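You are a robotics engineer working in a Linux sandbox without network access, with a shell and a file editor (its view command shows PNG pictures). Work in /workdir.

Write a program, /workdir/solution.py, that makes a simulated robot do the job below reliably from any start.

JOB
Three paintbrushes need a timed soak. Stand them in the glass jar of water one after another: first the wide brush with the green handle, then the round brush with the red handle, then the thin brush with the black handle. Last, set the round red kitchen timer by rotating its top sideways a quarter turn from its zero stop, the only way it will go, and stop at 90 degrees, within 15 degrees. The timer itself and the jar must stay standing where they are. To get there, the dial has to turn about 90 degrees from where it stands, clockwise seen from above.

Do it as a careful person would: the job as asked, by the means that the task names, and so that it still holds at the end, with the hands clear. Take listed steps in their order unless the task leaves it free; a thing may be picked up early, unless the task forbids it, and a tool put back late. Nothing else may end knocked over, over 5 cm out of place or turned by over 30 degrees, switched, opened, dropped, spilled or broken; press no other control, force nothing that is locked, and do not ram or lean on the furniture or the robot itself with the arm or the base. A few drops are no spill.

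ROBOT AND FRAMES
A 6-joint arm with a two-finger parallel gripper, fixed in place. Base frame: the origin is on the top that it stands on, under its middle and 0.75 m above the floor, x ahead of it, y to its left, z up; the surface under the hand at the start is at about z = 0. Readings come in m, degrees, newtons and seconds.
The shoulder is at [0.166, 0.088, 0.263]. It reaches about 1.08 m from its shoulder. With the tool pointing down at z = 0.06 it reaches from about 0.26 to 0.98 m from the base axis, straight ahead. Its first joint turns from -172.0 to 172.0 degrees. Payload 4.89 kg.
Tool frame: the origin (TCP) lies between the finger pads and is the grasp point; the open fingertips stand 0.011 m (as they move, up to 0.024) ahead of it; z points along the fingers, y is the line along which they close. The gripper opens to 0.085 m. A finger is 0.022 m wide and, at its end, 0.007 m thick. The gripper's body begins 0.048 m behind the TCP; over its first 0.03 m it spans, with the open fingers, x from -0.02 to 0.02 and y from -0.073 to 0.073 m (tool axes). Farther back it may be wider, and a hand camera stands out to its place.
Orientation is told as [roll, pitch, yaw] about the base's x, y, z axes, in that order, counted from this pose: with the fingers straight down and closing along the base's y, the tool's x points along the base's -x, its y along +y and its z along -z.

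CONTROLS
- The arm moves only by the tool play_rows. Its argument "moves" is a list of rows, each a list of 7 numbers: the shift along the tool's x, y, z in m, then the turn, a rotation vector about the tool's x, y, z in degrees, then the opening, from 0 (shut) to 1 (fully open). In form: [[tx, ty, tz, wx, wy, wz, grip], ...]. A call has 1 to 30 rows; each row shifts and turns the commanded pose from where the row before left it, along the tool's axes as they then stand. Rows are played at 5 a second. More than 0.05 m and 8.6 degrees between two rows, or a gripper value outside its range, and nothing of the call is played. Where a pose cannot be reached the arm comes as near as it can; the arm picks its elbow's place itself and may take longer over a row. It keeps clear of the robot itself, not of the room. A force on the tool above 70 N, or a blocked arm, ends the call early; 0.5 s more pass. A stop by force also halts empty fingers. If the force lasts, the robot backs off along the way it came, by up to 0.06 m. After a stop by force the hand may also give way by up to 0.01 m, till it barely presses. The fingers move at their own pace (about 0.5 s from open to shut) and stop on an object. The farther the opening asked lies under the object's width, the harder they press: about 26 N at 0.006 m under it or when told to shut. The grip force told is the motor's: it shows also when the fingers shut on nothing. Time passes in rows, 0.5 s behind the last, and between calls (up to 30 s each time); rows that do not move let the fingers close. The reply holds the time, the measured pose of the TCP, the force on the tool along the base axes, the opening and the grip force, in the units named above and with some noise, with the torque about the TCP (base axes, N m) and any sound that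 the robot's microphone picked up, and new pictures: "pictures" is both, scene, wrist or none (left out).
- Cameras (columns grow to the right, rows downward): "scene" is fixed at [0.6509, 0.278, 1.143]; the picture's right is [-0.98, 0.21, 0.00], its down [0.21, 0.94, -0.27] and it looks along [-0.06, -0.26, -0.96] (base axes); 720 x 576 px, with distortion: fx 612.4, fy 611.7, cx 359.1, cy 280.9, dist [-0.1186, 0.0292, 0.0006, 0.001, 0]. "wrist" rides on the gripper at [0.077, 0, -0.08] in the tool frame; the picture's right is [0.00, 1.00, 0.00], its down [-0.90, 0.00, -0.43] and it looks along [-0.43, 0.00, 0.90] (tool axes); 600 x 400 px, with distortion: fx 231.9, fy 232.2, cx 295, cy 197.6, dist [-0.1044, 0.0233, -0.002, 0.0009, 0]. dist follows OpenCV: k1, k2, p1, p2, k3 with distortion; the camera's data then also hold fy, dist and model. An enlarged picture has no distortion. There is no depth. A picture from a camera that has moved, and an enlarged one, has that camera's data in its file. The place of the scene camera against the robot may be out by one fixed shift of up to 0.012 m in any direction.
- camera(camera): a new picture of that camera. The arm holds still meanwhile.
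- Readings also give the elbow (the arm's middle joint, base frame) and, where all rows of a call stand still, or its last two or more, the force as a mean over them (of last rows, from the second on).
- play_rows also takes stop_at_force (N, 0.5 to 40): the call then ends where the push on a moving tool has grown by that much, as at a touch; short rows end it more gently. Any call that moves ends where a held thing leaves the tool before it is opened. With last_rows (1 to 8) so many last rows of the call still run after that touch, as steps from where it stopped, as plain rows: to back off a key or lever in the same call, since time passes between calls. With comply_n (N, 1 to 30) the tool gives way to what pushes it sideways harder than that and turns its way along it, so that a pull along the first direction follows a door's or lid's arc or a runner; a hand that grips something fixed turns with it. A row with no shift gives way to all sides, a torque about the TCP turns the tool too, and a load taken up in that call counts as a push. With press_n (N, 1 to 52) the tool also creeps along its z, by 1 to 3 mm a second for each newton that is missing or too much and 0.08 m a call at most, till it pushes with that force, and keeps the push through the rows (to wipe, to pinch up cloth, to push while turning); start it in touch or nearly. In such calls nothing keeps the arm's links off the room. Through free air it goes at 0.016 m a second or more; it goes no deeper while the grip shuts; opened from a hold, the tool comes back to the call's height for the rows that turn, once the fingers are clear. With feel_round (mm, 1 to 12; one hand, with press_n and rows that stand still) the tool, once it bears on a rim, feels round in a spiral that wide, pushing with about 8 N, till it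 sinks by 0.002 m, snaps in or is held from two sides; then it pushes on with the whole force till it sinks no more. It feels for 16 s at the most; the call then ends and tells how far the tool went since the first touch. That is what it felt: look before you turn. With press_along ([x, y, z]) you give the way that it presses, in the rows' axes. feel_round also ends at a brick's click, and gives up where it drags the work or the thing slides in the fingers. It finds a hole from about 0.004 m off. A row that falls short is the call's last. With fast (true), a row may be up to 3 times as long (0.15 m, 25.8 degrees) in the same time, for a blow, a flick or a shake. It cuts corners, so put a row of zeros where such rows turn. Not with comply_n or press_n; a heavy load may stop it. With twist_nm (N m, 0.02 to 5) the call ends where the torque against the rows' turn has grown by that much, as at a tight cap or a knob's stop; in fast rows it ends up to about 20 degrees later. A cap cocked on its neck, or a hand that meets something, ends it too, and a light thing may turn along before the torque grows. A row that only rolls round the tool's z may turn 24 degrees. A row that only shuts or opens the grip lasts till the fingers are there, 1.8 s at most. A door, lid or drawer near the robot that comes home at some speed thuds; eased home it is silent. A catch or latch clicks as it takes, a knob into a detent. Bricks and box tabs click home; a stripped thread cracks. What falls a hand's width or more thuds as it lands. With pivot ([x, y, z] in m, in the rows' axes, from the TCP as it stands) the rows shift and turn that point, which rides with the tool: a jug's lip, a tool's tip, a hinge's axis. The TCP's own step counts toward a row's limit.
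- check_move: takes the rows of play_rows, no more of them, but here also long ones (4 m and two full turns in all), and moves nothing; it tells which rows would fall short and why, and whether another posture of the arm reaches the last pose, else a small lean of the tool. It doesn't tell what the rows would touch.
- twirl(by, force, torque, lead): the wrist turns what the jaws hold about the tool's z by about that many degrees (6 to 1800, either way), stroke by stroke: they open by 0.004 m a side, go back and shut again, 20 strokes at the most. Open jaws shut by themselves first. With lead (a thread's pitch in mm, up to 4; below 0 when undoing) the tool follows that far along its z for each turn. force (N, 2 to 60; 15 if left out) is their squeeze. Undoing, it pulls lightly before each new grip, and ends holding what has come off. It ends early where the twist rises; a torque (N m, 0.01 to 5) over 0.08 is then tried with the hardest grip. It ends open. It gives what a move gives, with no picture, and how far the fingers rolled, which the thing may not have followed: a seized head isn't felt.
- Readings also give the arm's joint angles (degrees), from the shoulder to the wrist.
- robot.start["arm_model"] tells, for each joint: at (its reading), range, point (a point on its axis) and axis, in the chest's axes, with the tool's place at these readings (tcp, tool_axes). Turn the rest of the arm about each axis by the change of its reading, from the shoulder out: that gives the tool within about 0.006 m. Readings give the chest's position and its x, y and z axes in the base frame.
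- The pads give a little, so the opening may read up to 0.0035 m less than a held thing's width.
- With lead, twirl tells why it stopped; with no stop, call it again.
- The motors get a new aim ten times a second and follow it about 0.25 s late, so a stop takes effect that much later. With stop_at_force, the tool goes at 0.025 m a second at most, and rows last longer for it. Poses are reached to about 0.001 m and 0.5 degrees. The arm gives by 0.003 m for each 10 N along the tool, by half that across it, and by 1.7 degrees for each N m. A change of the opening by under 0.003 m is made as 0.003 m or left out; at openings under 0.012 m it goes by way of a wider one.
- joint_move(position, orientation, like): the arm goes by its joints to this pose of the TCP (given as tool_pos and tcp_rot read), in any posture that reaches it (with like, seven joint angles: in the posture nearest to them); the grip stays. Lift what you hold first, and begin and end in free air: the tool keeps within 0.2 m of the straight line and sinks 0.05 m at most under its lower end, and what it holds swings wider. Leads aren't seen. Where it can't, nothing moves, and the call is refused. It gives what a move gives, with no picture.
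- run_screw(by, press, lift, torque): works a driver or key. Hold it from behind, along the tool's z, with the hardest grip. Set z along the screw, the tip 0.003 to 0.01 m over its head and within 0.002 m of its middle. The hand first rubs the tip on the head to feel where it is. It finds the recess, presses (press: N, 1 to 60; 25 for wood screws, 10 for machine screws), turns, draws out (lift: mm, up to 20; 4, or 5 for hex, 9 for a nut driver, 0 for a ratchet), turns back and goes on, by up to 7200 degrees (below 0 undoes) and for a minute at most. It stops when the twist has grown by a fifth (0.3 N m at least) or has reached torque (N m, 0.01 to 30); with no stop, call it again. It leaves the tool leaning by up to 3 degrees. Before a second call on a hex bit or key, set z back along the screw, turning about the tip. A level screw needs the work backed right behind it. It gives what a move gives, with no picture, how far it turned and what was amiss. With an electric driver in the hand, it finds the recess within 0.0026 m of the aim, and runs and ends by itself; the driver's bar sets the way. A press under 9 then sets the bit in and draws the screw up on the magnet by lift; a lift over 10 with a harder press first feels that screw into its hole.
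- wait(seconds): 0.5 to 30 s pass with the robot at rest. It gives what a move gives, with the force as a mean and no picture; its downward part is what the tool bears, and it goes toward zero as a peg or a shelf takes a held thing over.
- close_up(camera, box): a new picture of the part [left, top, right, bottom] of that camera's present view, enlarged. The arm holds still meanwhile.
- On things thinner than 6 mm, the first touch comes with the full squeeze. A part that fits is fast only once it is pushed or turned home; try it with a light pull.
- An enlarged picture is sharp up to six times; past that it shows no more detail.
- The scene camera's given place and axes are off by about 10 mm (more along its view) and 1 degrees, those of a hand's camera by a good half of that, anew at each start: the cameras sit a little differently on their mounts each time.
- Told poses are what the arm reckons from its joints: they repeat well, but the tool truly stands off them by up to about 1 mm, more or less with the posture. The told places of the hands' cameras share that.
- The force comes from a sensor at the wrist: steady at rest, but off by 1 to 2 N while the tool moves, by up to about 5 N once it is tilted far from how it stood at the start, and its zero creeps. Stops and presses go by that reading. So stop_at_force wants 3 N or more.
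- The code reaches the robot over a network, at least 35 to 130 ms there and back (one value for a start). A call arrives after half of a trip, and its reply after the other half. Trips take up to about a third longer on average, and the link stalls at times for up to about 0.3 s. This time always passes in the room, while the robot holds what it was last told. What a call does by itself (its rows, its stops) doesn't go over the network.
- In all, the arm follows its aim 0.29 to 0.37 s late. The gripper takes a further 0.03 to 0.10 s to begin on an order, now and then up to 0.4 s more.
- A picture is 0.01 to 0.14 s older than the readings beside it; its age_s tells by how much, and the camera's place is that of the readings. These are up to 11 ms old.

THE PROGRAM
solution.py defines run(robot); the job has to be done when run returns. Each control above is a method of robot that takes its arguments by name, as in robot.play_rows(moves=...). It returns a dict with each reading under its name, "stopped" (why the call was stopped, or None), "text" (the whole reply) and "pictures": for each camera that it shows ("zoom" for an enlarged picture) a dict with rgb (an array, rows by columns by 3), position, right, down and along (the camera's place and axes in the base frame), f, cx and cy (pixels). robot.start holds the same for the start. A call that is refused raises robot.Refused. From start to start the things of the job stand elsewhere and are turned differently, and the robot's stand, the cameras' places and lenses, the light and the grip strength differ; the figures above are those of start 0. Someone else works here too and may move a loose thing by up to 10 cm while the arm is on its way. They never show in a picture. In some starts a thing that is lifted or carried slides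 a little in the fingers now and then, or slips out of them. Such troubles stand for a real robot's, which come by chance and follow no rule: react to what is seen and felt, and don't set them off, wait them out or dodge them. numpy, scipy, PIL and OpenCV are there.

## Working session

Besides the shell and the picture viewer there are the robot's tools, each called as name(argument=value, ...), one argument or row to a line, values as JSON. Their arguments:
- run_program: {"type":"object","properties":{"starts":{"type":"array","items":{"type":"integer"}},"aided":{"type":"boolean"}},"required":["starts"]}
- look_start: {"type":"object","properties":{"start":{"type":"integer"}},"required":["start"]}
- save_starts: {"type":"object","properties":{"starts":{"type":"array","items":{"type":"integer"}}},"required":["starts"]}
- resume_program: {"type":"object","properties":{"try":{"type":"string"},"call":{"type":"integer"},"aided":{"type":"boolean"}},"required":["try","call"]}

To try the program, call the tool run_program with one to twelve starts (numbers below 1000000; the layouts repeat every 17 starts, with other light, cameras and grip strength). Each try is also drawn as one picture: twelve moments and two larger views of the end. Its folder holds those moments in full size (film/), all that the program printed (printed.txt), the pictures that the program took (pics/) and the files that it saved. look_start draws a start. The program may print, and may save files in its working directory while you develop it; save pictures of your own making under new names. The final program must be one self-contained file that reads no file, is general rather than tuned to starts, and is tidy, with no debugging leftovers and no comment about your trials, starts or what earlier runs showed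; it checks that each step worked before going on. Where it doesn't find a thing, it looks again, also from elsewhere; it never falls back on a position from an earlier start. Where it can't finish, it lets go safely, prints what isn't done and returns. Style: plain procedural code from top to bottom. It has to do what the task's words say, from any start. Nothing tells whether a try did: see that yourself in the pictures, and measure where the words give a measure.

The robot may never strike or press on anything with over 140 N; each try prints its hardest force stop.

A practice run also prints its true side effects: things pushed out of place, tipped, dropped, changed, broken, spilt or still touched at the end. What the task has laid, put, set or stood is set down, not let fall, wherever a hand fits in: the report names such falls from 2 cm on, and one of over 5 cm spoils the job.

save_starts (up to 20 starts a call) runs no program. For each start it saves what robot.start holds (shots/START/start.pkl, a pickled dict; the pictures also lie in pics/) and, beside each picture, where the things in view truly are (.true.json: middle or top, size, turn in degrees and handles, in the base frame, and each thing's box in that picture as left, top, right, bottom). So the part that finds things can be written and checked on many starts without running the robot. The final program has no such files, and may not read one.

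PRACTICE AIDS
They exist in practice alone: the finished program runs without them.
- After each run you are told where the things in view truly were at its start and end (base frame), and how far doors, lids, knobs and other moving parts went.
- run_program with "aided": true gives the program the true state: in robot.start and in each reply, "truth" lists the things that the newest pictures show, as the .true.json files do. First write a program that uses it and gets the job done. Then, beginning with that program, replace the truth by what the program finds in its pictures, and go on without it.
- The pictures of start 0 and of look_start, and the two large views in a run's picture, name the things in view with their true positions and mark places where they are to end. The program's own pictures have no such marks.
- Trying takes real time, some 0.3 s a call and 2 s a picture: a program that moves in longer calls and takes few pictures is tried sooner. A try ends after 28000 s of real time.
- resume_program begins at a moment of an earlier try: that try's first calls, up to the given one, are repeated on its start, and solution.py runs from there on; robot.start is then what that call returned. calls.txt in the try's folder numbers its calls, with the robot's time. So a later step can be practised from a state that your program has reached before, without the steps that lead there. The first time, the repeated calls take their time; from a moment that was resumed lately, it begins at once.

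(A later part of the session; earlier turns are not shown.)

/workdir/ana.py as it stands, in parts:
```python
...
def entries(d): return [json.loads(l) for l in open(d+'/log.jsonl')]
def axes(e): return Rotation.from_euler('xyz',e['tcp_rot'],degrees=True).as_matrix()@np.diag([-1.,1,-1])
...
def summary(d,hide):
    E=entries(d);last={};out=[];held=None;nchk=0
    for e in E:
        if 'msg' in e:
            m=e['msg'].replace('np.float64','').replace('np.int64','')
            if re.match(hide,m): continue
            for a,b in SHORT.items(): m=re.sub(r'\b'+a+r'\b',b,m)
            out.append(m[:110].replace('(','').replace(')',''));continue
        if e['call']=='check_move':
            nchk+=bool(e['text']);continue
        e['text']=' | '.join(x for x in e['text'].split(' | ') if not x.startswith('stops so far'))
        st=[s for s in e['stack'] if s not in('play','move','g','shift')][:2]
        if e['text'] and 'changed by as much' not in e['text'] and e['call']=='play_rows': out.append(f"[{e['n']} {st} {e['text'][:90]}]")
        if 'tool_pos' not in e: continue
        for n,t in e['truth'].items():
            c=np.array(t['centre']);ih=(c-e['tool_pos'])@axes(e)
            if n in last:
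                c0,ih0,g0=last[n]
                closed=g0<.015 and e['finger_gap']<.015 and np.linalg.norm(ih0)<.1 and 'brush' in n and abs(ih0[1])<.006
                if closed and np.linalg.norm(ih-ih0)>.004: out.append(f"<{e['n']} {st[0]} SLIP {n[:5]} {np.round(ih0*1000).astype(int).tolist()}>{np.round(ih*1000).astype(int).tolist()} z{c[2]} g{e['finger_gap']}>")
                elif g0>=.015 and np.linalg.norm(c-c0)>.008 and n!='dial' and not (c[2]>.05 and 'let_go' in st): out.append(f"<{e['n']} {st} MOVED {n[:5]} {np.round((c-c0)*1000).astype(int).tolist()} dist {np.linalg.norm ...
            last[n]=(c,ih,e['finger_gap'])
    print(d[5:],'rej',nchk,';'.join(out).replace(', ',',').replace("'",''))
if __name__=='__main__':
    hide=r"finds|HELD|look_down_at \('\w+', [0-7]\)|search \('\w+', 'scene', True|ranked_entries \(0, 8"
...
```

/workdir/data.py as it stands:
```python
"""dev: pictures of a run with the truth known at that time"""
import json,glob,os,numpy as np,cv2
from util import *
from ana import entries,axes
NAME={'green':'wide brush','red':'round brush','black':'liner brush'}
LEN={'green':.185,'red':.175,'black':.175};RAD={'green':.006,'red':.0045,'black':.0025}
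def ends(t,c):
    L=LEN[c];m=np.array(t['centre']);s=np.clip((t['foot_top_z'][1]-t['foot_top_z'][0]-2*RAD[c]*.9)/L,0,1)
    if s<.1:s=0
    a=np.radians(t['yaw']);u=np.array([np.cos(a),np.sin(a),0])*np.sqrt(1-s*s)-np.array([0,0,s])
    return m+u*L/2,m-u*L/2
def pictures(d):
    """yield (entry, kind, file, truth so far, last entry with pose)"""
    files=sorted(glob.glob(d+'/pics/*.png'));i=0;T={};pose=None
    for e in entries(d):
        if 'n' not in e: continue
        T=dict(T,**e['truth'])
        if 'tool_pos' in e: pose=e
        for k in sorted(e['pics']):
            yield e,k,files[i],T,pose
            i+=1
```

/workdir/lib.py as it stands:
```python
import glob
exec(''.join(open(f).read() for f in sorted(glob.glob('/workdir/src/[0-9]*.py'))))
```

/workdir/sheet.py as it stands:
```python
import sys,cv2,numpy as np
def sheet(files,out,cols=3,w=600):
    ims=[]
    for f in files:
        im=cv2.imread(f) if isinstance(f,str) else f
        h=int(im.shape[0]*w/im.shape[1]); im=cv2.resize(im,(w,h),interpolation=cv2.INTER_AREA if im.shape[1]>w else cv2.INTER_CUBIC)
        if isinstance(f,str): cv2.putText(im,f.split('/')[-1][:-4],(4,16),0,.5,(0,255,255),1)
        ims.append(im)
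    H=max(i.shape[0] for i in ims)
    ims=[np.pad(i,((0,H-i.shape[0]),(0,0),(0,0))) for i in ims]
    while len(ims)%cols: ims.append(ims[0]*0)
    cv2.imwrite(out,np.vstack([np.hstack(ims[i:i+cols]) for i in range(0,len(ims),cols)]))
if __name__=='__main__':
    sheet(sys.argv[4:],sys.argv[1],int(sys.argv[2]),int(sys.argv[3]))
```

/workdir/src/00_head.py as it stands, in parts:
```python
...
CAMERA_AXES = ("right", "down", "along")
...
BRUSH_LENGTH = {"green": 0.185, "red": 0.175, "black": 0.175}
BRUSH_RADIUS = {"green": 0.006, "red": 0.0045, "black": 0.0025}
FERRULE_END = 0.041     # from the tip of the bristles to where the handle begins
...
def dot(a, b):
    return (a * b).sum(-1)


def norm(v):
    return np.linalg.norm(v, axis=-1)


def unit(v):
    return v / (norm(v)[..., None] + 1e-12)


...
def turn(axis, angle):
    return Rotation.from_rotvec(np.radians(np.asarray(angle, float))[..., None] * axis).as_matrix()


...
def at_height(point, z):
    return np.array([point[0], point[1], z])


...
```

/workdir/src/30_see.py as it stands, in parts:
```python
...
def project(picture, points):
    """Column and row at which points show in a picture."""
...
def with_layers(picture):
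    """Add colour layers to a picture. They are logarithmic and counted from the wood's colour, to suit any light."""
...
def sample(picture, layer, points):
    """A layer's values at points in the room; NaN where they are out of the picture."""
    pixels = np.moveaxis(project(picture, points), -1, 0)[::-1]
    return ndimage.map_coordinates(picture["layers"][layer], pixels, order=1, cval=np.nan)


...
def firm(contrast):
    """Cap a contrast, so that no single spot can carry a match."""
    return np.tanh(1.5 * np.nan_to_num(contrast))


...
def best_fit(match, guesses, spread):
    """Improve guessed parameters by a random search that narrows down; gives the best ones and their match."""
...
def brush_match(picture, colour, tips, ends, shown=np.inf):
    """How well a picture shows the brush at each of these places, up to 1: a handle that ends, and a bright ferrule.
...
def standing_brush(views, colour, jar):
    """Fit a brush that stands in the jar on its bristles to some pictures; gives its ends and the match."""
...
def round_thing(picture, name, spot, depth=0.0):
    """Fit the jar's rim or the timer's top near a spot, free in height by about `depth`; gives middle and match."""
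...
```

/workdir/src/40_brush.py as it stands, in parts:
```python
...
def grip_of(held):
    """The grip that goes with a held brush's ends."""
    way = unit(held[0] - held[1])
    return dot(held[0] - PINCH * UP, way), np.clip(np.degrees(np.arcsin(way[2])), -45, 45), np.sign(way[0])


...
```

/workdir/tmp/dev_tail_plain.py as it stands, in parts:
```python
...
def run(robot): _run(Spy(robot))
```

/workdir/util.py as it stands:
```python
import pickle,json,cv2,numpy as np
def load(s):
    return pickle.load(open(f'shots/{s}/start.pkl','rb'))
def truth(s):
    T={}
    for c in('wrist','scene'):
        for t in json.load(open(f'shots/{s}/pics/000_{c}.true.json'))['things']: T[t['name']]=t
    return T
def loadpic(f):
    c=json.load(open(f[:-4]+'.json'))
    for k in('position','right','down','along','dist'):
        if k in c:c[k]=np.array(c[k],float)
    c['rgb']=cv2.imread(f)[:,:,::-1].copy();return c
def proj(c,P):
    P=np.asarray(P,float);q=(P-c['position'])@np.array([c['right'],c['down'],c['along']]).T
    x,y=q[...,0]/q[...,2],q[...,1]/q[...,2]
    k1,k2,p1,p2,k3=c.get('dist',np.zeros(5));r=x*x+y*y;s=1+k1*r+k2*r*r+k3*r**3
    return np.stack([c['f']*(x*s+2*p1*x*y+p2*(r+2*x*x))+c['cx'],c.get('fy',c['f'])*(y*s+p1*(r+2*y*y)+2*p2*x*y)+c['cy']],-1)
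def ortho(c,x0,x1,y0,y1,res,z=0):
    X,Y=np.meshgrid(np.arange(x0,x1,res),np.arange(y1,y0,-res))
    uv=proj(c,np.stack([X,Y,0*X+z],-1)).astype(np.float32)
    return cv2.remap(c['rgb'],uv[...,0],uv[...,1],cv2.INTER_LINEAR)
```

```bash
cd /workdir && cat > tmp/t_stereo.py <<'EOF'
import sys,glob;sys.path.insert(0,'/workdir')
from lib import *
import data,util,time
pairs=[]
for d in sorted(glob.glob('runs/015_*')):
    P=[(e,f) for e,k,f,T,pose in data.pictures(d) if 'stereo' in e['stack']]
    pairs+=[(P[i][1],P[i+1][1]) for i in range(0,len(P),2)]
ims=[]
for a,b in pairs[:12]:
    L,R=util.loadpic(a),util.loadpic(b)
    K=np.array([[L['f'],0,L['cx']],[0,L['fy'],L['cy']],[0,0,1]])
    l,r=(cv2.undistort(p['rgb'],K,p['dist']) for p in(L,R))
    t=time.time()
    disp=cv2.StereoSGBM_create(0,64,5,P1=600,P2=2400,disp12MaxDiff=1,uniquenessRatio=12,speckleWindowSize=60,speckleRange=1).compute(l,r)/16
    base=R['position']-L['position']
    rows,cols=np.mgrid[:400,:600]
    ray=np.stack([(cols-L['cx'])/L['f'],(rows-L['cy'])/L['fy'],np.ones(rows.shape)],-1)@np.array([L[k] for k in CAMERA_AXES])
    pts=L['position']+ray*(L['f']*norm(base)/np.maximum(disp,1))[...,None]
    z=pts[...,2];ok=disp>5
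    print(a[5:20],(np.array([L[k] for k in CAMERA_AXES])@base*1000).round(1),L['position'].round(2),'table z',np.median(z[ok&(abs(z)<.06)]).round(3),'valid',ok.mean().round(2))
    h=cv2.applyColorMap((np.clip((z+.025)/.25,0,1)*255).astype(np.uint8),cv2.COLORMAP_JET);h[~ok]=0
    ims.append(np.hstack([l[...,::-1],h]))
ims=[ims[i] for i in(1,2,4,7,8,9)]
cv2.imwrite('tmp/st.png',cv2.resize(np.vstack([np.hstack(ims[i:i+2]) for i in range(0,6,2)]),None,fx=.75,fy=.75,interpolation=cv2.INTER_AREA))
EOF
python3 tmp/t_stereo.py
```

```text
015_start2/pics [50.5 -0.3 -0.2] [0.56 0.53 0.49] table z 0.003 valid 0.7
015_start2/pics [50.6  0.3 -0. ] [0.54 0.49 0.45] table z -0.002 valid 0.56
015_start2/pics [50.7 -0.1  0.2] [0.49 0.43 0.48] table z -0.005 valid 0.66
015_start3/pics [50.3 -0.6  0.3] [ 0.33 -0.06  0.49] table z 0.023 valid 0.74
015_start3/pics [50.  -0.4  0.6] [ 0.45 -0.71  0.42] table z 0.007 valid 0.7
015_start7/pics [50.5  0.7 -0.2] [ 0.76 -0.16  0.45] table z 0.004 valid 0.65
015_start7/pics [50.  -0.3 -0.4] [ 0.62 -0.01  0.49] table z 0.004 valid 0.71
015_start7/pics [50.1 -0.2  0.9] [0.58 0.08 0.48] table z -0.013 valid 0.71
015_start9/pics [49.8 -0.5  0.1] [ 0.64 -0.29  0.49] table z 0.01 valid 0.73
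015_start9/pics [49.9  0.1 -0.4] [ 0.26 -0.64  0.49] table z 0.004 valid 0.71
015_start9/pics [15.6 -0.7  0.6] [ 0.74 -0.41  0.48] table z 0.048 valid 0.48
```

View /workdir/tmp/st.png

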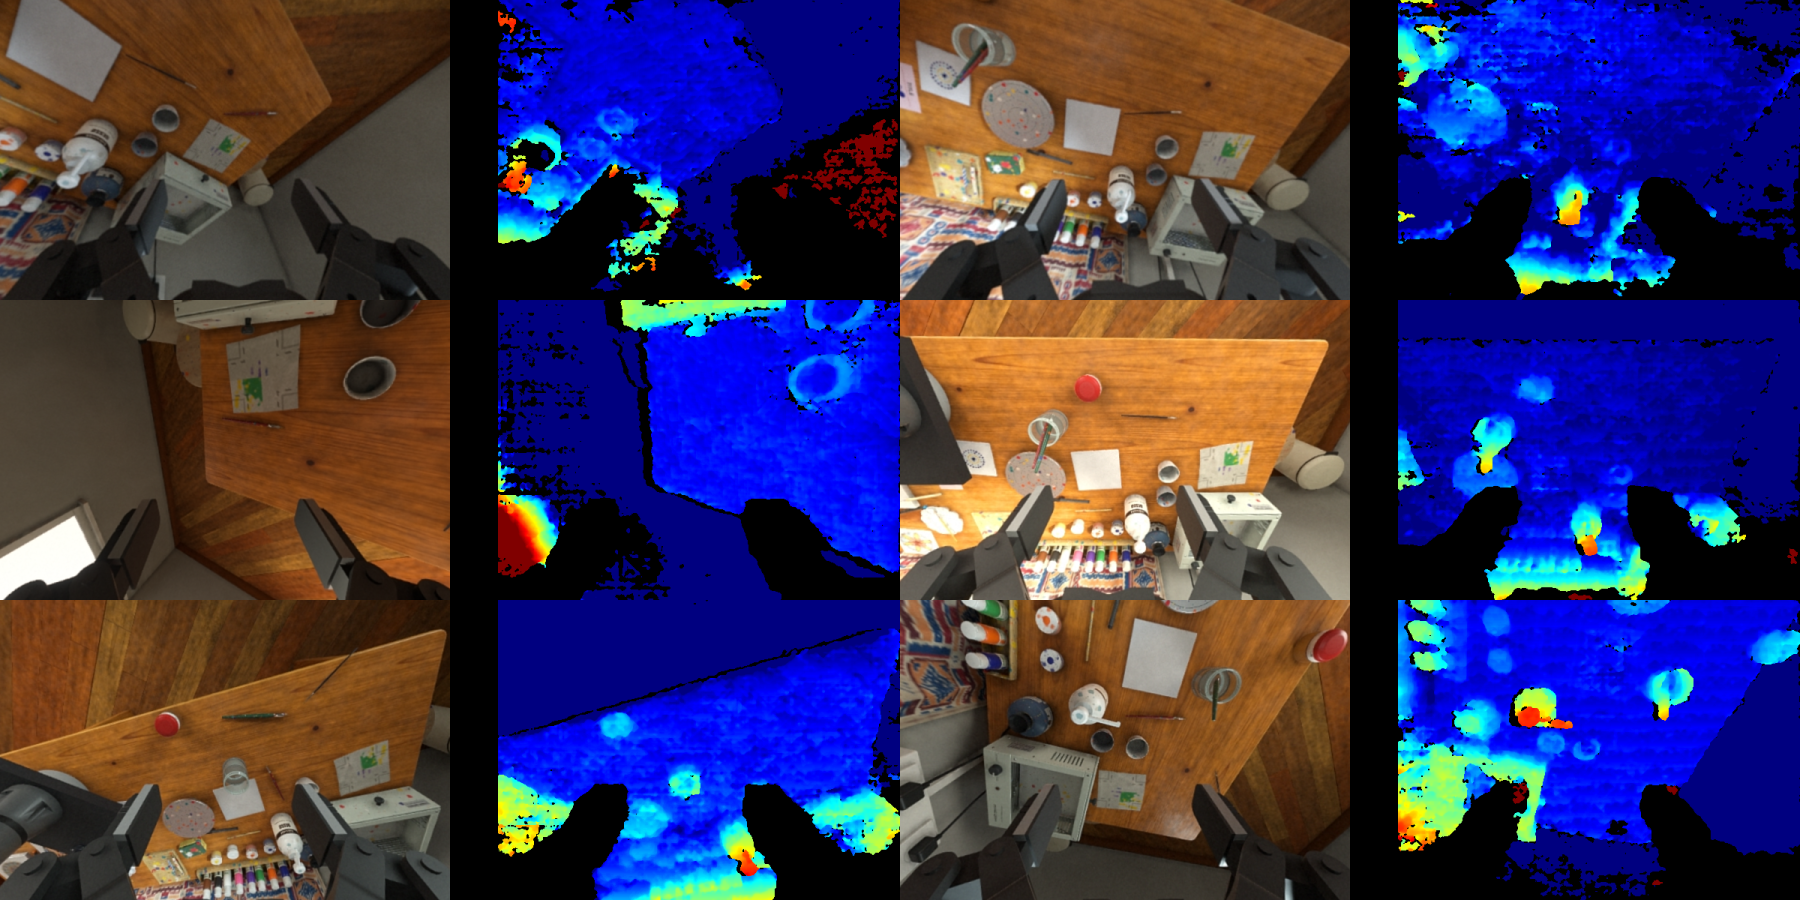

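```bash
cd /workdir
cat > tmp/heldset.py <<'EOF'
import sys,glob,json;sys.path.insert(0,'/workdir')
from lib import *
import data,util
from ana import entries,axes as AX
def sets(pattern='runs/015_*'):
    """lists of (colour, held at grasp, offset, [(wrist file, zoom file, p, axes, truth mid in hand, n)])"""
    out=[]
    for d in sorted(glob.glob(pattern)):
        E=entries(d);H=[];n=0
        for e in E:
            n=e.get('n',n)
            if e.get('msg','').startswith('HELD'):
                m=e['msg'][5:];i=m.index(']] ')+2;H.append([n,np.array(json.loads(m[:i])),np.array(json.loads(m[i:]))])
            if e.get('msg','').startswith('pick_up') and H and len(H[-1])==3 and H[-1][0]==n: H[-1].append(eval(e['msg'][8:])[0])
        cur=None
        P=[x for x in data.pictures(d) if '_shots' in x[0]['stack']]
        for (e,k,f,T,pose),(_,_,fz,_,_) in zip(P[::2],P[1::2]):
            if 'set_gap' in e['stack']:
                h=[x for x in H if x[0]>e['n']][0];cur=(h[3],h[1],h[2],[]);out.append(cur)
            p=np.array(pose['tool_pos']);a=AX(pose)
            cur[3].append((f,fz,p,a,(np.array(T[data.NAME[cur[0]]]['centre'])-p)@a,e['n']))
    return [o for o in out if len(o[3])>1]
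def pic(f,off,a):
    c=util.loadpic(f);c['position']=c['position']+a@off;return with_layers(c)
if __name__=='__main__':
    rows=[]
    for colour,held,off,L in sets():
        print(L[0][0][9:15],colour,np.round(grip_of(held),3),[np.round((x[4]-L[0][4])*1000).astype(int).tolist()[::2] for x in L[1:]])
        if grip_of(held)[0]<.11: continue
        g=[]
        for f,fz,p,a,mid,n in L[:3]:
            c=pic(fz,off,a);way=unit(held[1]-held[0])
            P=held[0]+np.arange(-.012,.11,.0002)[None,:,None]*way+np.arange(-.008,.008,.0002)[:,None,None]*np.array([0,1,0])
            uv=project(c,p+P@a.T).astype(np.float32);g.append(cv2.remap(c['rgb'],uv[...,0],uv[...,1],cv2.INTER_LINEAR)[...,::-1])
        while len(g)<3: g.append(g[0]*0)
        rows.append(np.hstack(g))
    cv2.imwrite('tmp/strips.png',np.clip(np.vstack(rows)*1.3,0,255).astype(np.uint8))
EOF
python3 tmp/heldset.py
```

```text
start2 green [ 0.138 29.8    1.   ] [[0, 0], [0, 1]]
start2 red [ 0.128 20.1    1.   ] [[0, 0], [0, 0]]
start2 black [ 0.08 10.2   1.  ] [[0, 1]]
start2 black [ 0.129 29.7    1.   ] [[0, 0], [0, 0]]
start3 green [ 0.08 -0.    1.  ] [[-1, 0]]
start3 green [ 0.138 30.     1.   ] [[1, -1], [1, 0]]
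start3 red [ 0.06 -0.1   1.  ] [[0, -1]]
start3 red [ 0.129 30.     1.   ] [[1, 0], [1, -1]]
start7 green [ 0.138 30.1    1.   ] [[0, -1], [-1, 0]]
start7 red [0.1 9.9 1. ] [[1, 0]]
start7 red [ 0.128 29.9    1.   ] [[-1, 0], [0, 0]]
start7 black [  0.079 -20.1    -1.   ] [[0, 0]]
start7 black [ 0.128 29.9    1.   ] [[0, 1], [-1, 0], [-1, 1]]
start9 green [ 0.138 29.9    1.   ] [[0, 0], [0, 2]]
start9 red [ 0.08  -0.099 -1.   ] [[0, 0]]
start9 red [ 0.128 30.     1.   ] [[1, 1], [1, 0]]
start9 black [  0.081 -20.1    -1.   ] [[0, 0]]
start9 black [ 0.128 19.8    1.   ] [[0, 1], [1, 0]]
```

View /workdir/tmp/strips.png

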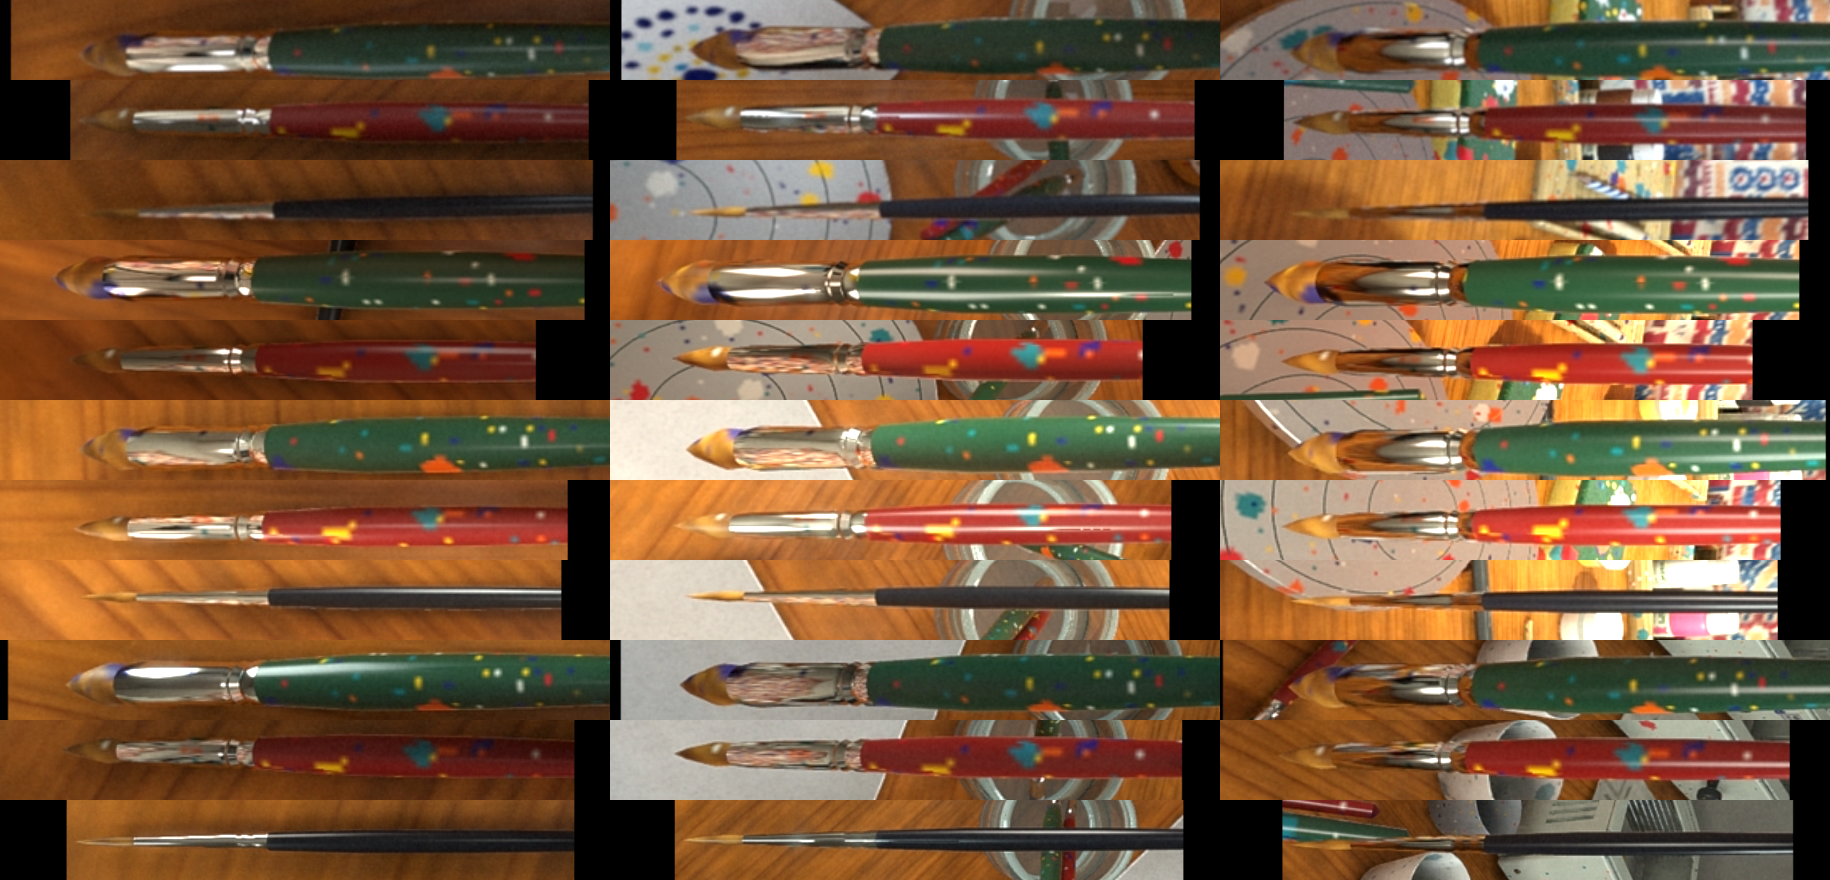

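```bash
cd /workdir && cat > tmp/t_slides.py <<'EOF'
import sys,glob;sys.path.insert(0,'/workdir')
from lib import *
import data
from ana import entries,axes as AX
for d in sorted(glob.glob('runs/010_*')+glob.glob('runs/015_*')):
    last={};out=[];carries=0
    for e in entries(d):
        if 'tool_pos' not in e: continue
        a=AX(e);p=np.array(e['tool_pos'])
        for c,n in data.NAME.items():
            if n not in e['truth']: continue
            t=e['truth'][n];ih=(np.array(t['centre'])-p)@a
            if not(.002<e['finger_gap']<.0125 and abs(ih[1])<.005 and norm(ih)<.085 and t['centre'][2]>.02): last.pop(c,None);continue
            E=(np.array(data.ends(t,c))-p)@a;w=unit(E[0]-E[1]);ang=np.degrees(np.arctan2(w[2],abs(w[0])))
            if c not in last: carries+=1
            elif norm(ih-last[c][0])>.0035: out.append(f"{c[0]}@{e['n']} {[s for s in e['stack'] if s not in('play','move')][0]} mid {np.round(last[c][0]*1000).astype(int)[::2]}>{np.round(ih*1000).astype(int)[::2]} ang {last[c][1]:.0f}>{ang:.0f} gap {last[c][2]}>{e['finger_gap']}")
            last[c]=(ih,ang,e['finger_gap'])
    print(d[5:],carries,out)
EOF
python3 tmp/t_slides.py
```

```text
010_start10 4 ['g@25 travel mid [-13  19]>[-17  34] ang -0>25 gap 0.0115>0.0122', 'g@27 lay_within_reach mid [-17  34]>[-18  28] ang 25>12 gap 0.0122>0.0122']
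010_start15 4 []
010_start3 5 []
010_start4 5 []
010_start5 4 []
010_start7 4 ['g@42 travel mid [39 46]>[37 52] ang 30>33 gap 0.0087>0.0085']
015_start2 4 []
015_start3 4 []
015_start7 6 []
015_start9 6 []
```

```bash
cd /workdir && cat > tmp/t_jarpics.py <<'EOF'
import sys,glob;sys.path.insert(0,'/workdir')
import data,subprocess
F=[]
for d,sel in(('runs/015_start2',[4,5,6,7]),('runs/015_start9',[4,5,6,8]),('runs/015_start7',[4,5,6,7])):
    P=[f for e,k,f,T,pose in data.pictures(d) if 'look_into_jar' in e['stack']]
    print(len(P));F+=[P[i] for i in sel]
subprocess.run(['python3','sheet.py','tmp/h.png','4','480',*F])
EOF
python3 tmp/t_jarpics.py
```

```text
10
12
8
```

View /workdir/tmp/h.png

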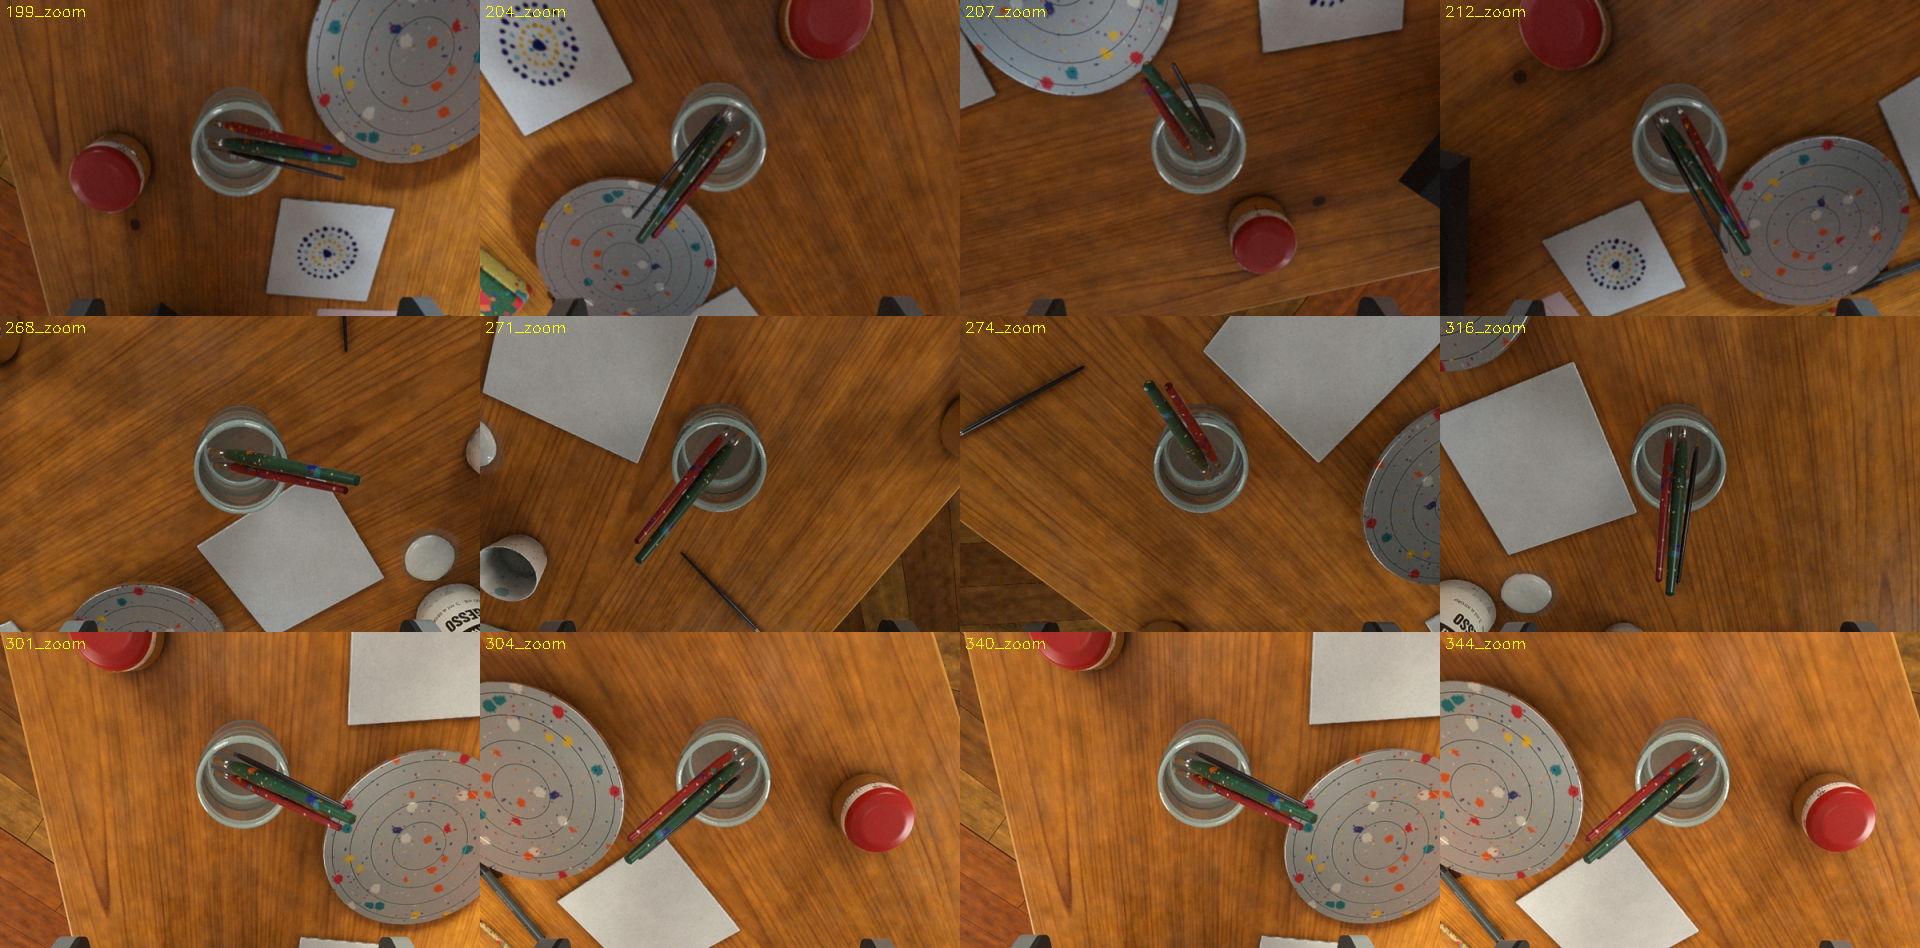

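```bash
cd /workdir && cat > tmp/t_stand2.py <<'EOF'
import sys,glob,json,re;sys.path.insert(0,'/workdir')
import lib
from lib import *
import data,util
from ana import entries,axes as AX
def cases(pats):
    for d in sorted(sum((glob.glob(p) for p in pats),[])):
        m=[e['msg'] for e in entries(d) if e.get('msg','').startswith('calibrate')][0];off=np.array(eval(m[10:])[0])/1000
        P=[x for x in data.pictures(d) if 'look_into_jar' in x[0]['stack']]
        for a,b in zip(P,P[1:]):
            if b[0]['n']-a[0]['n']>7: continue
            V=[]
            for e,k,f,T,pose in(a,b):
                c=util.loadpic(f);c['position']=c['position']+AX(pose)@off;c=with_layers(c)
                j=round_thing(c,'jar',at_height(T['rinse jar']['centre'],.091))[0];V.append(dict(c,position=c['position']-at_height(j,0)))
            yield d[5:]+':'+str(a[0]['n']),V,{c:T[n]['centre'][2]>.05 for c,n in data.NAME.items()}
def handle_match(picture,colour,tips,ends,mode):
    butt=BRUSH_LENGTH[colour]-.006;way=unit(ends-tips)[:,None]
    st=np.linspace(.06,butt-.002,24);axis=tips[:,None]+st[:,None]*way;across=unit(np.cross(way,axis-picture['position']))
    radius = BRUSH_RADIUS[colour] * np.interp(st, (0.013, FERRULE_END, 0.075, butt), (0.6, 0.77, 1, 0.57))
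    offsets = np.outer(radius, (-0.65, 0, 0.65, -1.15, 1.15)) + (0, 0, 0, -0.0013, 0.0013)
    v = sample(picture, colour, axis[:, :, None] + offsets[..., None] * across[:, :, None])
    if mode=='min': return firm(v[...,:3].min(-1)-v[...,3:].max(-1)).mean(-1)
    if mode=='minmean': return firm(v[...,:3].min(-1)-v[...,3:].mean(-1)).mean(-1)
    if mode=='mean': return firm(v[...,:3].mean(-1)-v[...,3:].max(-1)).mean(-1)
if __name__=='__main__':
  C=list(cases(['runs/015_*']));bm=lib.brush_match
  for mode in('old','mean','min','minmean'):
    lib.brush_match=bm if mode=='old' else (lambda p,c,t,e:handle_match(p,c,t,e,mode))
    for c in('black','red'):
        R=[(T[c],lib.standing_brush(V,c,np.zeros(3))[1]) for n,V,T in C]
        print(mode,c,'true',[int(s*100) for t,s in R if t],'false',[int(s*100) for t,s in R if not t])
EOF
python3 tmp/t_stand2.py
```

```text
old black true [24, 26, 29, 32, 29, 29, 28, 28] false [3, 9, 5, 15, 12, 23, 11, 17, 26, 25, 16]
old red true [40, 41, 35, 36, 40, 47, 42, 42, 41, 41, 45, 45, 41, 41, 45] false [5, 2, 8, 0]
mean black true [68, 57, 63, 70, 66, 66, 73, 69] false [18, 41, 24, 63, 17, 56, 37, 55, 51, 64, 48]
mean red true [87, 87, 84, 84, 85, 88, 88, 88, 88, 89, 89, 91, 89, 90, 89] false [11, 8, 31, 7]
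min black true [54, 45, 52, 56, 26, 24, 46, 14] false [-2, 22, 15, 32, 21, 26, 11, 23, 16, 32, 16]
min red true [80, 80, 73, 76, 76, 78, 77, 78, 78, 79, 74, 81, 80, 78, 74] false [6, 5, 6, 0]
minmean black true [64, 59, 63, 65, 42, 58, 57, 43] false [10, 29, 16, 42, 15, 41, 25, 56, 44, 61, 48]
minmean red true [86, 85, 84, 82, 83, 85, 85, 85, 85, 85, 82, 85, 85, 84, 81] false [38, 46, 37, 29]
```

```bash
cd /workdir && cat > tmp/t_held3.py <<'EOF'
import sys;sys.path.insert(0,'/workdir/tmp')
from heldset import *
def markings(picture, colour, tips, ends):
    stations=np.arange(0.002,0.11,0.0006)
    way=unit(ends-tips)[...,None,:]
    axis=tips[...,None,:]+stations[:,None]*way
    across=unit(np.cross(way,axis-picture['position']))
    radius=BRUSH_RADIUS[colour]*np.interp(stations,(0,0.013,FERRULE_END,0.075),(0.1,0.5,0.77,1))
    points=axis[...,None,:]+(radius[:,None]*(-0.5,0,0.5))[...,None]*across[...,None,:]
    values=np.stack([sample(picture,l,points) for l in LAY],-1)*WT
    steps=np.nan_to_num(ndimage.gaussian_filter1d(values,SIG,axis=-3,order=1))
    steps=np.tanh(steps/CAP)*np.interp(stations,(0.014,0.016,FERRULE_END-.005,FERRULE_END-.002),(FW[0],FW[1],FW[1],1))[:,None,None]
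    return unit(steps.reshape(*steps.shape[:-3],-1))
def fit(picture,colour,p,axes,held,ref):
    reach=grip_of(held)[0];way=unit(held[0]-held[1]);pivot=held[0]-reach*way
    def ends(guess):
        spin = turn(np.array([0.0, 1, 0]), -guess[..., 1])
        return [pivot + np.einsum("...ij,...j", spin, end - pivot + guess[..., :1] * way) + guess[..., [aside]] * (0, 1, 0)
                for end, aside in zip(held, (2, 3))]
    def match(g): return markings(picture,colour,*(p+e@axes.T for e in ends(g)))@ref-PS*np.abs(g[:,0])-PW*np.abs(g[:,1])
    G=np.array(list(itertools.product(np.arange(-.004,.021,.002),np.arange(-20,41,1.),[0],[0])))
    g,s=best_fit(match,G,(.001,1,.0005,.0005));return np.array(ends(g))*(1,0,1),s,g
def refit(f,off,p,a,colour,held):
    c=pic(f,off,a);g,s=best_fit(lambda g:brush_match(c,colour,*(p+(e+g[:,:1]*unit(held[0]-held[1])+g[:,[k]]*(0,1,0))@a.T for e,k in zip(held,(1,2))),shown=.09),np.array([[s,0,0] for s in np.arange(-.006,.006,.001)]),(.001,.001,.001))
    return held+g[0]*unit(held[0]-held[1])+np.outer(g[1:],(0,1,0))
S=[s for s in sets() if grip_of(s[1])[0]>.11]
S=[(c,refit(L[0][1],off,L[0][2],L[0][3],c,h),off,L) for c,h,off,L in S]
for LAY,WT,SIG,CAP,FW,PS,PW in((('r','tint','warmth'),(1,1,1),1.2,.15,(.7,.3),3,.001),(('r','tint','warmth'),(1,1,1),1.2,.15,(0,0),3,.001),(('r','tint','warmth'),(1,1,1),2,.1,(.7,.3),6,.001)):
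    same={};cross={}
    for c,h,off,L in S:
        f,fz,p,a,_,_=L[0];ref=markings(pic(fz,off,a),c,*(p+h@a.T))
        for c2,h2,off2,L2 in S:
            if c2!=c: continue
            own=L2 is L
            if not own and abs(grip_of(h)[1]-grip_of(h2)[1])<5: continue
            for f,fz,p,a,_,n in L2[1:]:
                e,s,g=fit(pic(fz,off2,a),c,p,a,h,ref)
                (same if own else cross).setdefault(c,[]).append(f"{norm((e[0]-h2[0])*(1,0,1))*1000:.0f}({s*100:.0f})")
    print(LAY,SIG,CAP,FW,PS);print(' same',{k:' '.join(v) for k,v in same.items()});print(' cross',{k:' '.join(v) for k,v in cross.items()})
EOF
python3 tmp/t_held3.py
```

```text
('r', 'tint', 'warmth') 1.2 0.15 (0.7, 0.3) 3
 same {'green': '1(89) 2(69) 1(79) 1(77) 1(92) 2(86) 0(81) 2(78)', 'red': '1(92) 1(79) 1(87) 1(84) 1(87) 3(78) 2(92) 2(87)', 'black': '1(65) 23(51) 1(70) 38(53) 34(51) 1(57) 28(46)'}
 cross {'red': '0(81) 2(80) 1(76) 4(72) 1(87) 1(83) 1(84) 2(75) 2(79) 2(74) 2(87) 2(74)', 'black': '32(47) 48(48) 3(64) 13(43) 12(38) 9(37) 2(51) 12(40) 13(41)'}
('r', 'tint', 'warmth') 1.2 0.15 (0, 0) 3
 same {'green': '1(94) 2(80) 1(84) 1(84) 1(96) 2(94) 1(92) 2(86)', 'red': '1(94) 1(87) 1(92) 1(91) 1(89) 2(85) 2(95) 2(92)', 'black': '3(72) 8(61) 2(81) 18(65) 18(65) 7(60) 24(60)'}
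 cross {'red': '0(85) 1(87) 1(81) 2(79) 1(90) 1(89) 1(86) 1(82) 2(83) 2(81) 2(90) 2(83)', 'black': '24(57) 26(58) 9(66) 23(64) 12(55) 24(27) 1(60) 2(50) 8(49)'}
('r', 'tint', 'warmth') 2 0.1 (0.7, 0.3) 6
 same {'green': '1(91) 2(67) 1(78) 1(77) 1(92) 2(84) 1(79) 2(75)', 'red': '1(93) 3(84) 1(87) 2(84) 1(87) 4(80) 2(93) 2(89)', 'black': '0(73) 22(61) 1(75) 34(58) 17(57) 0(66) 28(52)'}
 cross {'red': '1(81) 3(81) 3(78) 4(76) 1(87) 1(85) 2(85) 2(80) 2(81) 2(77) 3(89) 6(81)', 'black': '31(59) 3(53) 3(72) 19(57) 1(50) 13(46) 9(55) 23(46) 28(50)'}
```

```bash
cd /workdir && cat > tmp/t_stand3.py <<'EOF'
import sys;sys.path.insert(0,'/workdir/tmp')
from t_stand2 import *
C=list(cases(['runs/015_*']));ims=[]
for n,V,T in C:
    for p in V:
        L=p['layers'];col=cv2.dilate((np.maximum(L['green'],L['red'])>.6).astype(np.uint8),np.ones((5,5),np.uint8))>0
        L['black0']=L['black'];L['black1']=np.where(col,-.3,L['black']).astype(np.float32)
        wood=(L['warmth']>.8)&(abs(L['tint'])<.35)
        L['black2']=np.where(col,-.3,np.minimum(L['black'],1.5*(.75-L['warmth']))).clip(-.3).astype(np.float32)
    if n in('015_start2:189','015_start7:264','015_start9:231') or len(ims)<0: pass
for i in (3,7,8,13,14,16):
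    n,V,T=C[i];p=V[0];g=lambda k:cv2.cvtColor((np.clip(p['layers'][k][80:380,170:470]/1.6+.2,0,1)*255).astype(np.uint8),cv2.COLOR_GRAY2BGR)
    ims.append(np.vstack([p['rgb'][80:380,170:470,::-1],g('black0'),g('black2')]));print(n,T['black'],end=' ')
cv2.imwrite('tmp/h.png',np.hstack(ims));print()
bm=lib.brush_match
for lay in('black1','black2'):
  for n,V,T in C:
    for p in V: p['layers']['black']=p['layers'][lay]
  for mode in('old','mean','min'):
    lib.brush_match=bm if mode=='old' else (lambda p,c,t,e:handle_match(p,c,t,e,mode))
    R=[(T['black'],lib.standing_brush(V,'black',np.zeros(3))[1]) for n,V,T in C]
    print(lay,mode,'true',[int(s*100) for t,s in R if t],'false',[int(s*100) for t,s in R if not t])
EOF
python3 tmp/t_stand3.py
```

```text
015_start2:174 True 015_start3:146 False 015_start7:101 False 015_start9:157 False 015_start9:235 False 015_start9:241 False 
black1 old true [26, 32, 33, 35, 23, 28, 29, 29] false [0, 9, 1, 12, 0, 4, 1, 16, 20, 16, 13]
black1 mean true [75, 73, 72, 77, 52, 57, 67, 63] false [3, 30, 5, 33, 2, 12, 9, 26, 40, 47, 27]
black1 min true [51, 65, 55, 62, 18, 20, 38, 22] false [-1, 11, -1, 3, -1, 1, 1, 38, 1, 47, 4]
black2 old true [16, 27, 26, 28, 17, 18, 16, 19] false [0, 9, 1, 7, 1, 3, 3, 7, 4, 9, 7]
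black2 mean true [70, 72, 68, 73, 42, 46, 52, 54] false [4, 31, 9, 21, 4, 13, 10, 11, 37, 22, 12]
black2 min true [21, 59, 52, 63, 7, 1, 22, 28] false [0, 4, -2, 6, 0, 1, 5, 3, 0, 7, 2]
```

View /workdir/tmp/h.png

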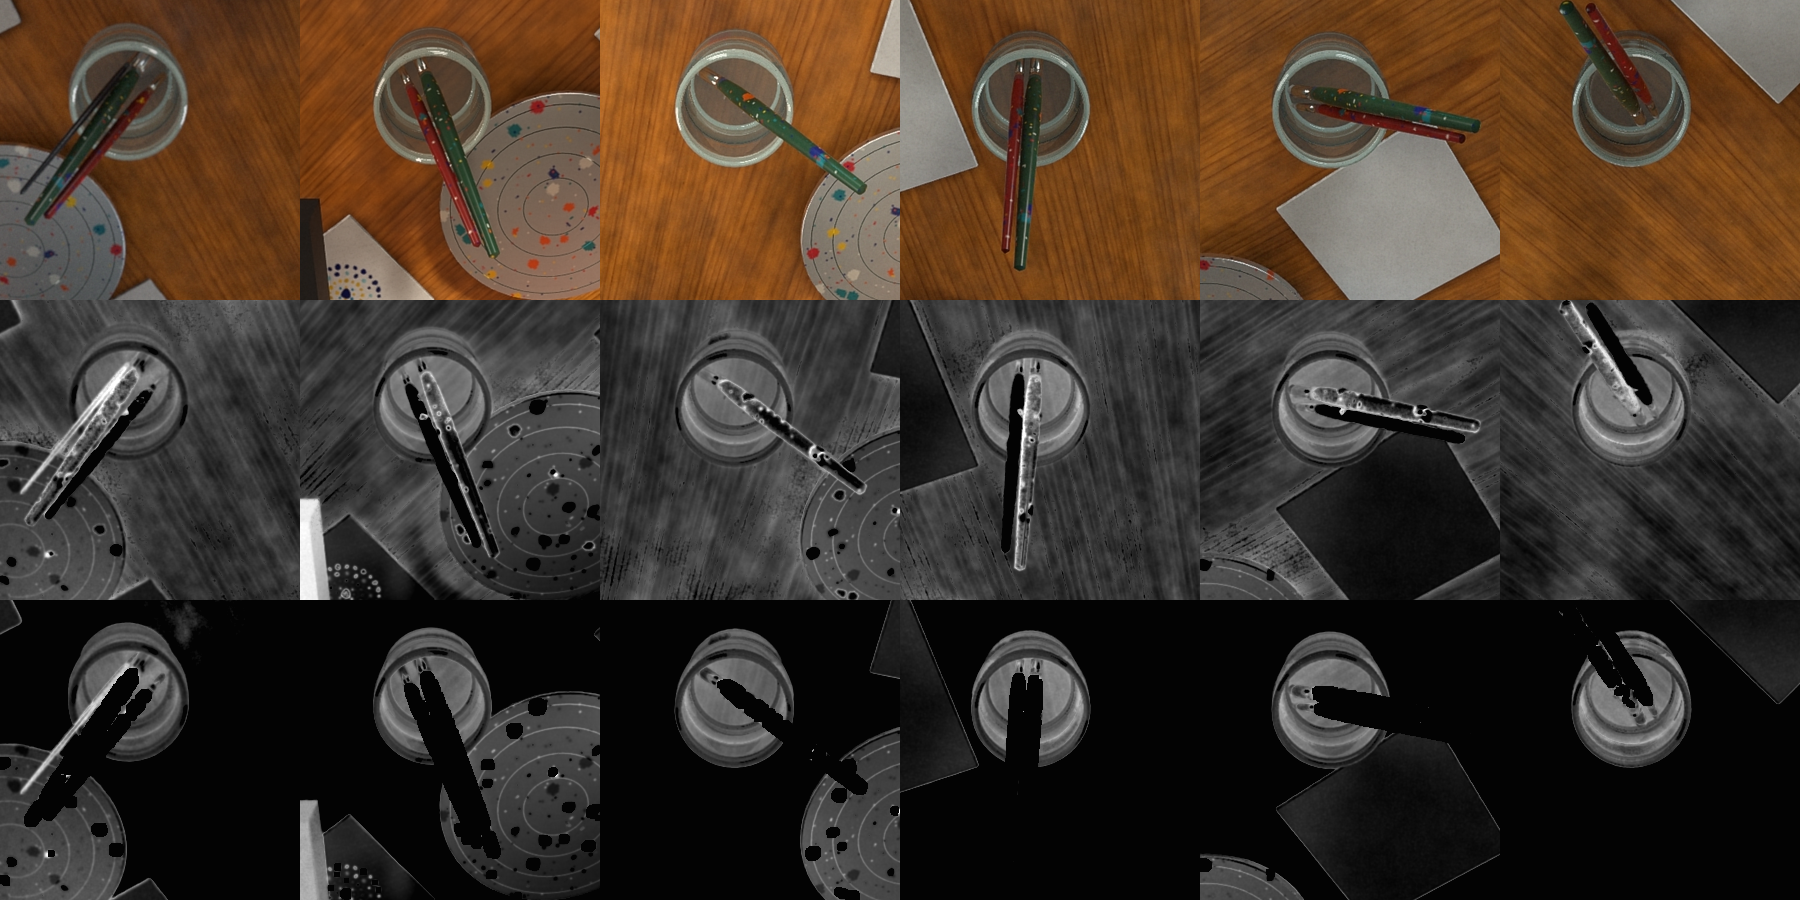

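```bash
cd /workdir && cat > tmp/t_stand4.py <<'EOF'
import sys;sys.path.insert(0,'/workdir/tmp')
from t_stand2 import *
C=list(cases(['runs/015_*']))
def blot(picture,colour,ends,k):
    along=np.linspace(0.04,BRUSH_LENGTH[colour]-.006,80);points=ends[0]+along[:,None]*unit(ends[1]-ends[0])
    radius = BRUSH_RADIUS[colour] * np.interp(along, (0.013, FERRULE_END, 0.075, along[-1]), (0.6, 0.77, 1, 0.57))+k
    for px,r in zip(project(picture,points),radius*picture['f']/dot(points-picture['position'],picture['along'])):
        cv2.circle(picture['layers']['black'],np.round(px).astype(int).tolist(),int(round(r)),-.3,-1)
F=[{c:lib.standing_brush(V,c,np.zeros(3)) for c in('green','red')} for n,V,T in C]
for n,V,T in C:
    for p in V: p['layers']['black0']=p['layers']['black']
bm=lib.brush_match
for k,w in((.0005,0),(.001,0),(.001,1)):
  for (n,V,T),f in zip(C,F):
    for p in V:
        L=p['layers'];L['black']=np.ascontiguousarray(np.minimum(L['black0'],1.5*(.9-L['warmth'])).clip(-.3) if w else L['black0'].copy())
        for c in f:
            if f[c][1]>.25: blot(p,c,f[c][0],k)
  for mode in('old','mean'):
    lib.brush_match=bm if mode=='old' else (lambda p,c,t,e:handle_match(p,c,t,e,mode))
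    R=[(T['black'],lib.standing_brush(V,'black',np.zeros(3))[1]) for n,V,T in C]
    print(k,w,mode,'true',[int(s*100) for t,s in R if t],'false',[int(s*100) for t,s in R if not t])
EOF
python3 tmp/t_stand4.py
sed -i 's/^for LAY.*$/for LAY,WT,SIG,CAP,FW,PS,PW in(((\x27r\x27,\x27tint\x27,\x27warmth\x27),(1,1,1),1.5,.15,(0,0),100,.001),((\x27r\x27,\x27tint\x27,\x27warmth\x27),(1,1,1),1.5,.3,(0,0),100,.001),((\x27r\x27,\x27tint\x27,\x27warmth\x27),(1,1,1),1.5,.3,(0,0),3,.001)):/' tmp/t_held3.py; python3 tmp/t_held3.py
```

```text
0.0005 0 old true [28, 33, 34, 31, 24, 25, 34, 27] false [2, 15, 1, 15, 0, 3, 2, 10, 0, 15, 14]
0.0005 0 mean true [76, 73, 72, 75, 45, 46, 78, 63] false [9, 27, 9, 31, 4, 21, 7, 23, 33, 47, 10]
0.001 0 old true [27, 32, 33, 30, 18, 21, 34, 26] false [0, 8, 1, 10, 0, 1, 0, 7, 2, 19, 15]
0.001 0 mean true [73, 72, 72, 73, 44, 44, 77, 59] false [4, 21, 7, 19, 3, 11, 7, 12, 23, 43, 7]
0.001 1 old true [15, 32, 32, 28, 14, 17, 26, 25] false [1, 8, 1, 13, 0, 2, 3, 13, 3, 20, 14]
0.001 1 mean true [74, 76, 76, 78, 33, 35, 70, 57] false [5, 25, 11, 23, 5, 7, 6, 36, 14, 41, 8]
('r', 'tint', 'warmth') 1.5 0.15 (0, 0) 100
 same {'green': '0(93) 3(69) 1(79) 2(75) 1(94) 2(81) 1(91) 1(74)', 'red': '2(89) 4(84) 3(89) 4(88) 2(78) 4(75) 1(87) 2(80)', 'black': '2(80) 5(69) 2(86) 4(69) 3(70) 1(65) 1(66)'}
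 cross {'red': '4(59) 7(62) 4(62) 6(61) 2(65) 4(60) 3(74) 3(71) 3(82) 2(80) 4(85) 4(78)', 'black': '5(67) 7(63) 5(73) 7(66) 2(60) 3(53) 2(68) 2(55) 2(56)'}
('r', 'tint', 'warmth') 1.5 0.3 (0, 0) 100
 same {'green': '0(94) 3(64) 1(76) 2(71) 1(94) 2(80) 1(90) 2(72)', 'red': '2(90) 4(83) 3(89) 4(88) 2(78) 4(75) 1(88) 2(81)', 'black': '2(87) 5(70) 2(90) 4(68) 3(72) 0(72) 1(73)'}
 cross {'red': '4(59) 7(63) 4(62) 6(62) 2(64) 5(60) 4(75) 3(69) 3(82) 2(79) 5(86) 5(79)', 'black': '5(72) 7(63) 5(79) 7(66) 2(68) 2(52) 2(75) 2(57) 2(59)'}
('r', 'tint', 'warmth') 1.5 0.3 (0, 0) 3
 same {'green': '1(96) 2(75) 1(83) 1(79) 1(97) 2(92) 0(91) 2(84)', 'red': '1(95) 1(88) 1(92) 1(90) 1(89) 2(87) 2(97) 2(94)', 'black': '3(87) 18(68) 5(90) 2(69) 39(64) 5(73) 6(74)'}
 cross {'red': '1(86) 2(89) 1(82) 2(82) 1(91) 1(90) 1(87) 1(81) 2(83) 2(81) 2(93) 2(86)', 'black': '39(72) 21(67) 7(79) 12(69) 14(72) 20(58) 3(75) 3(57) 3(59)'}
```

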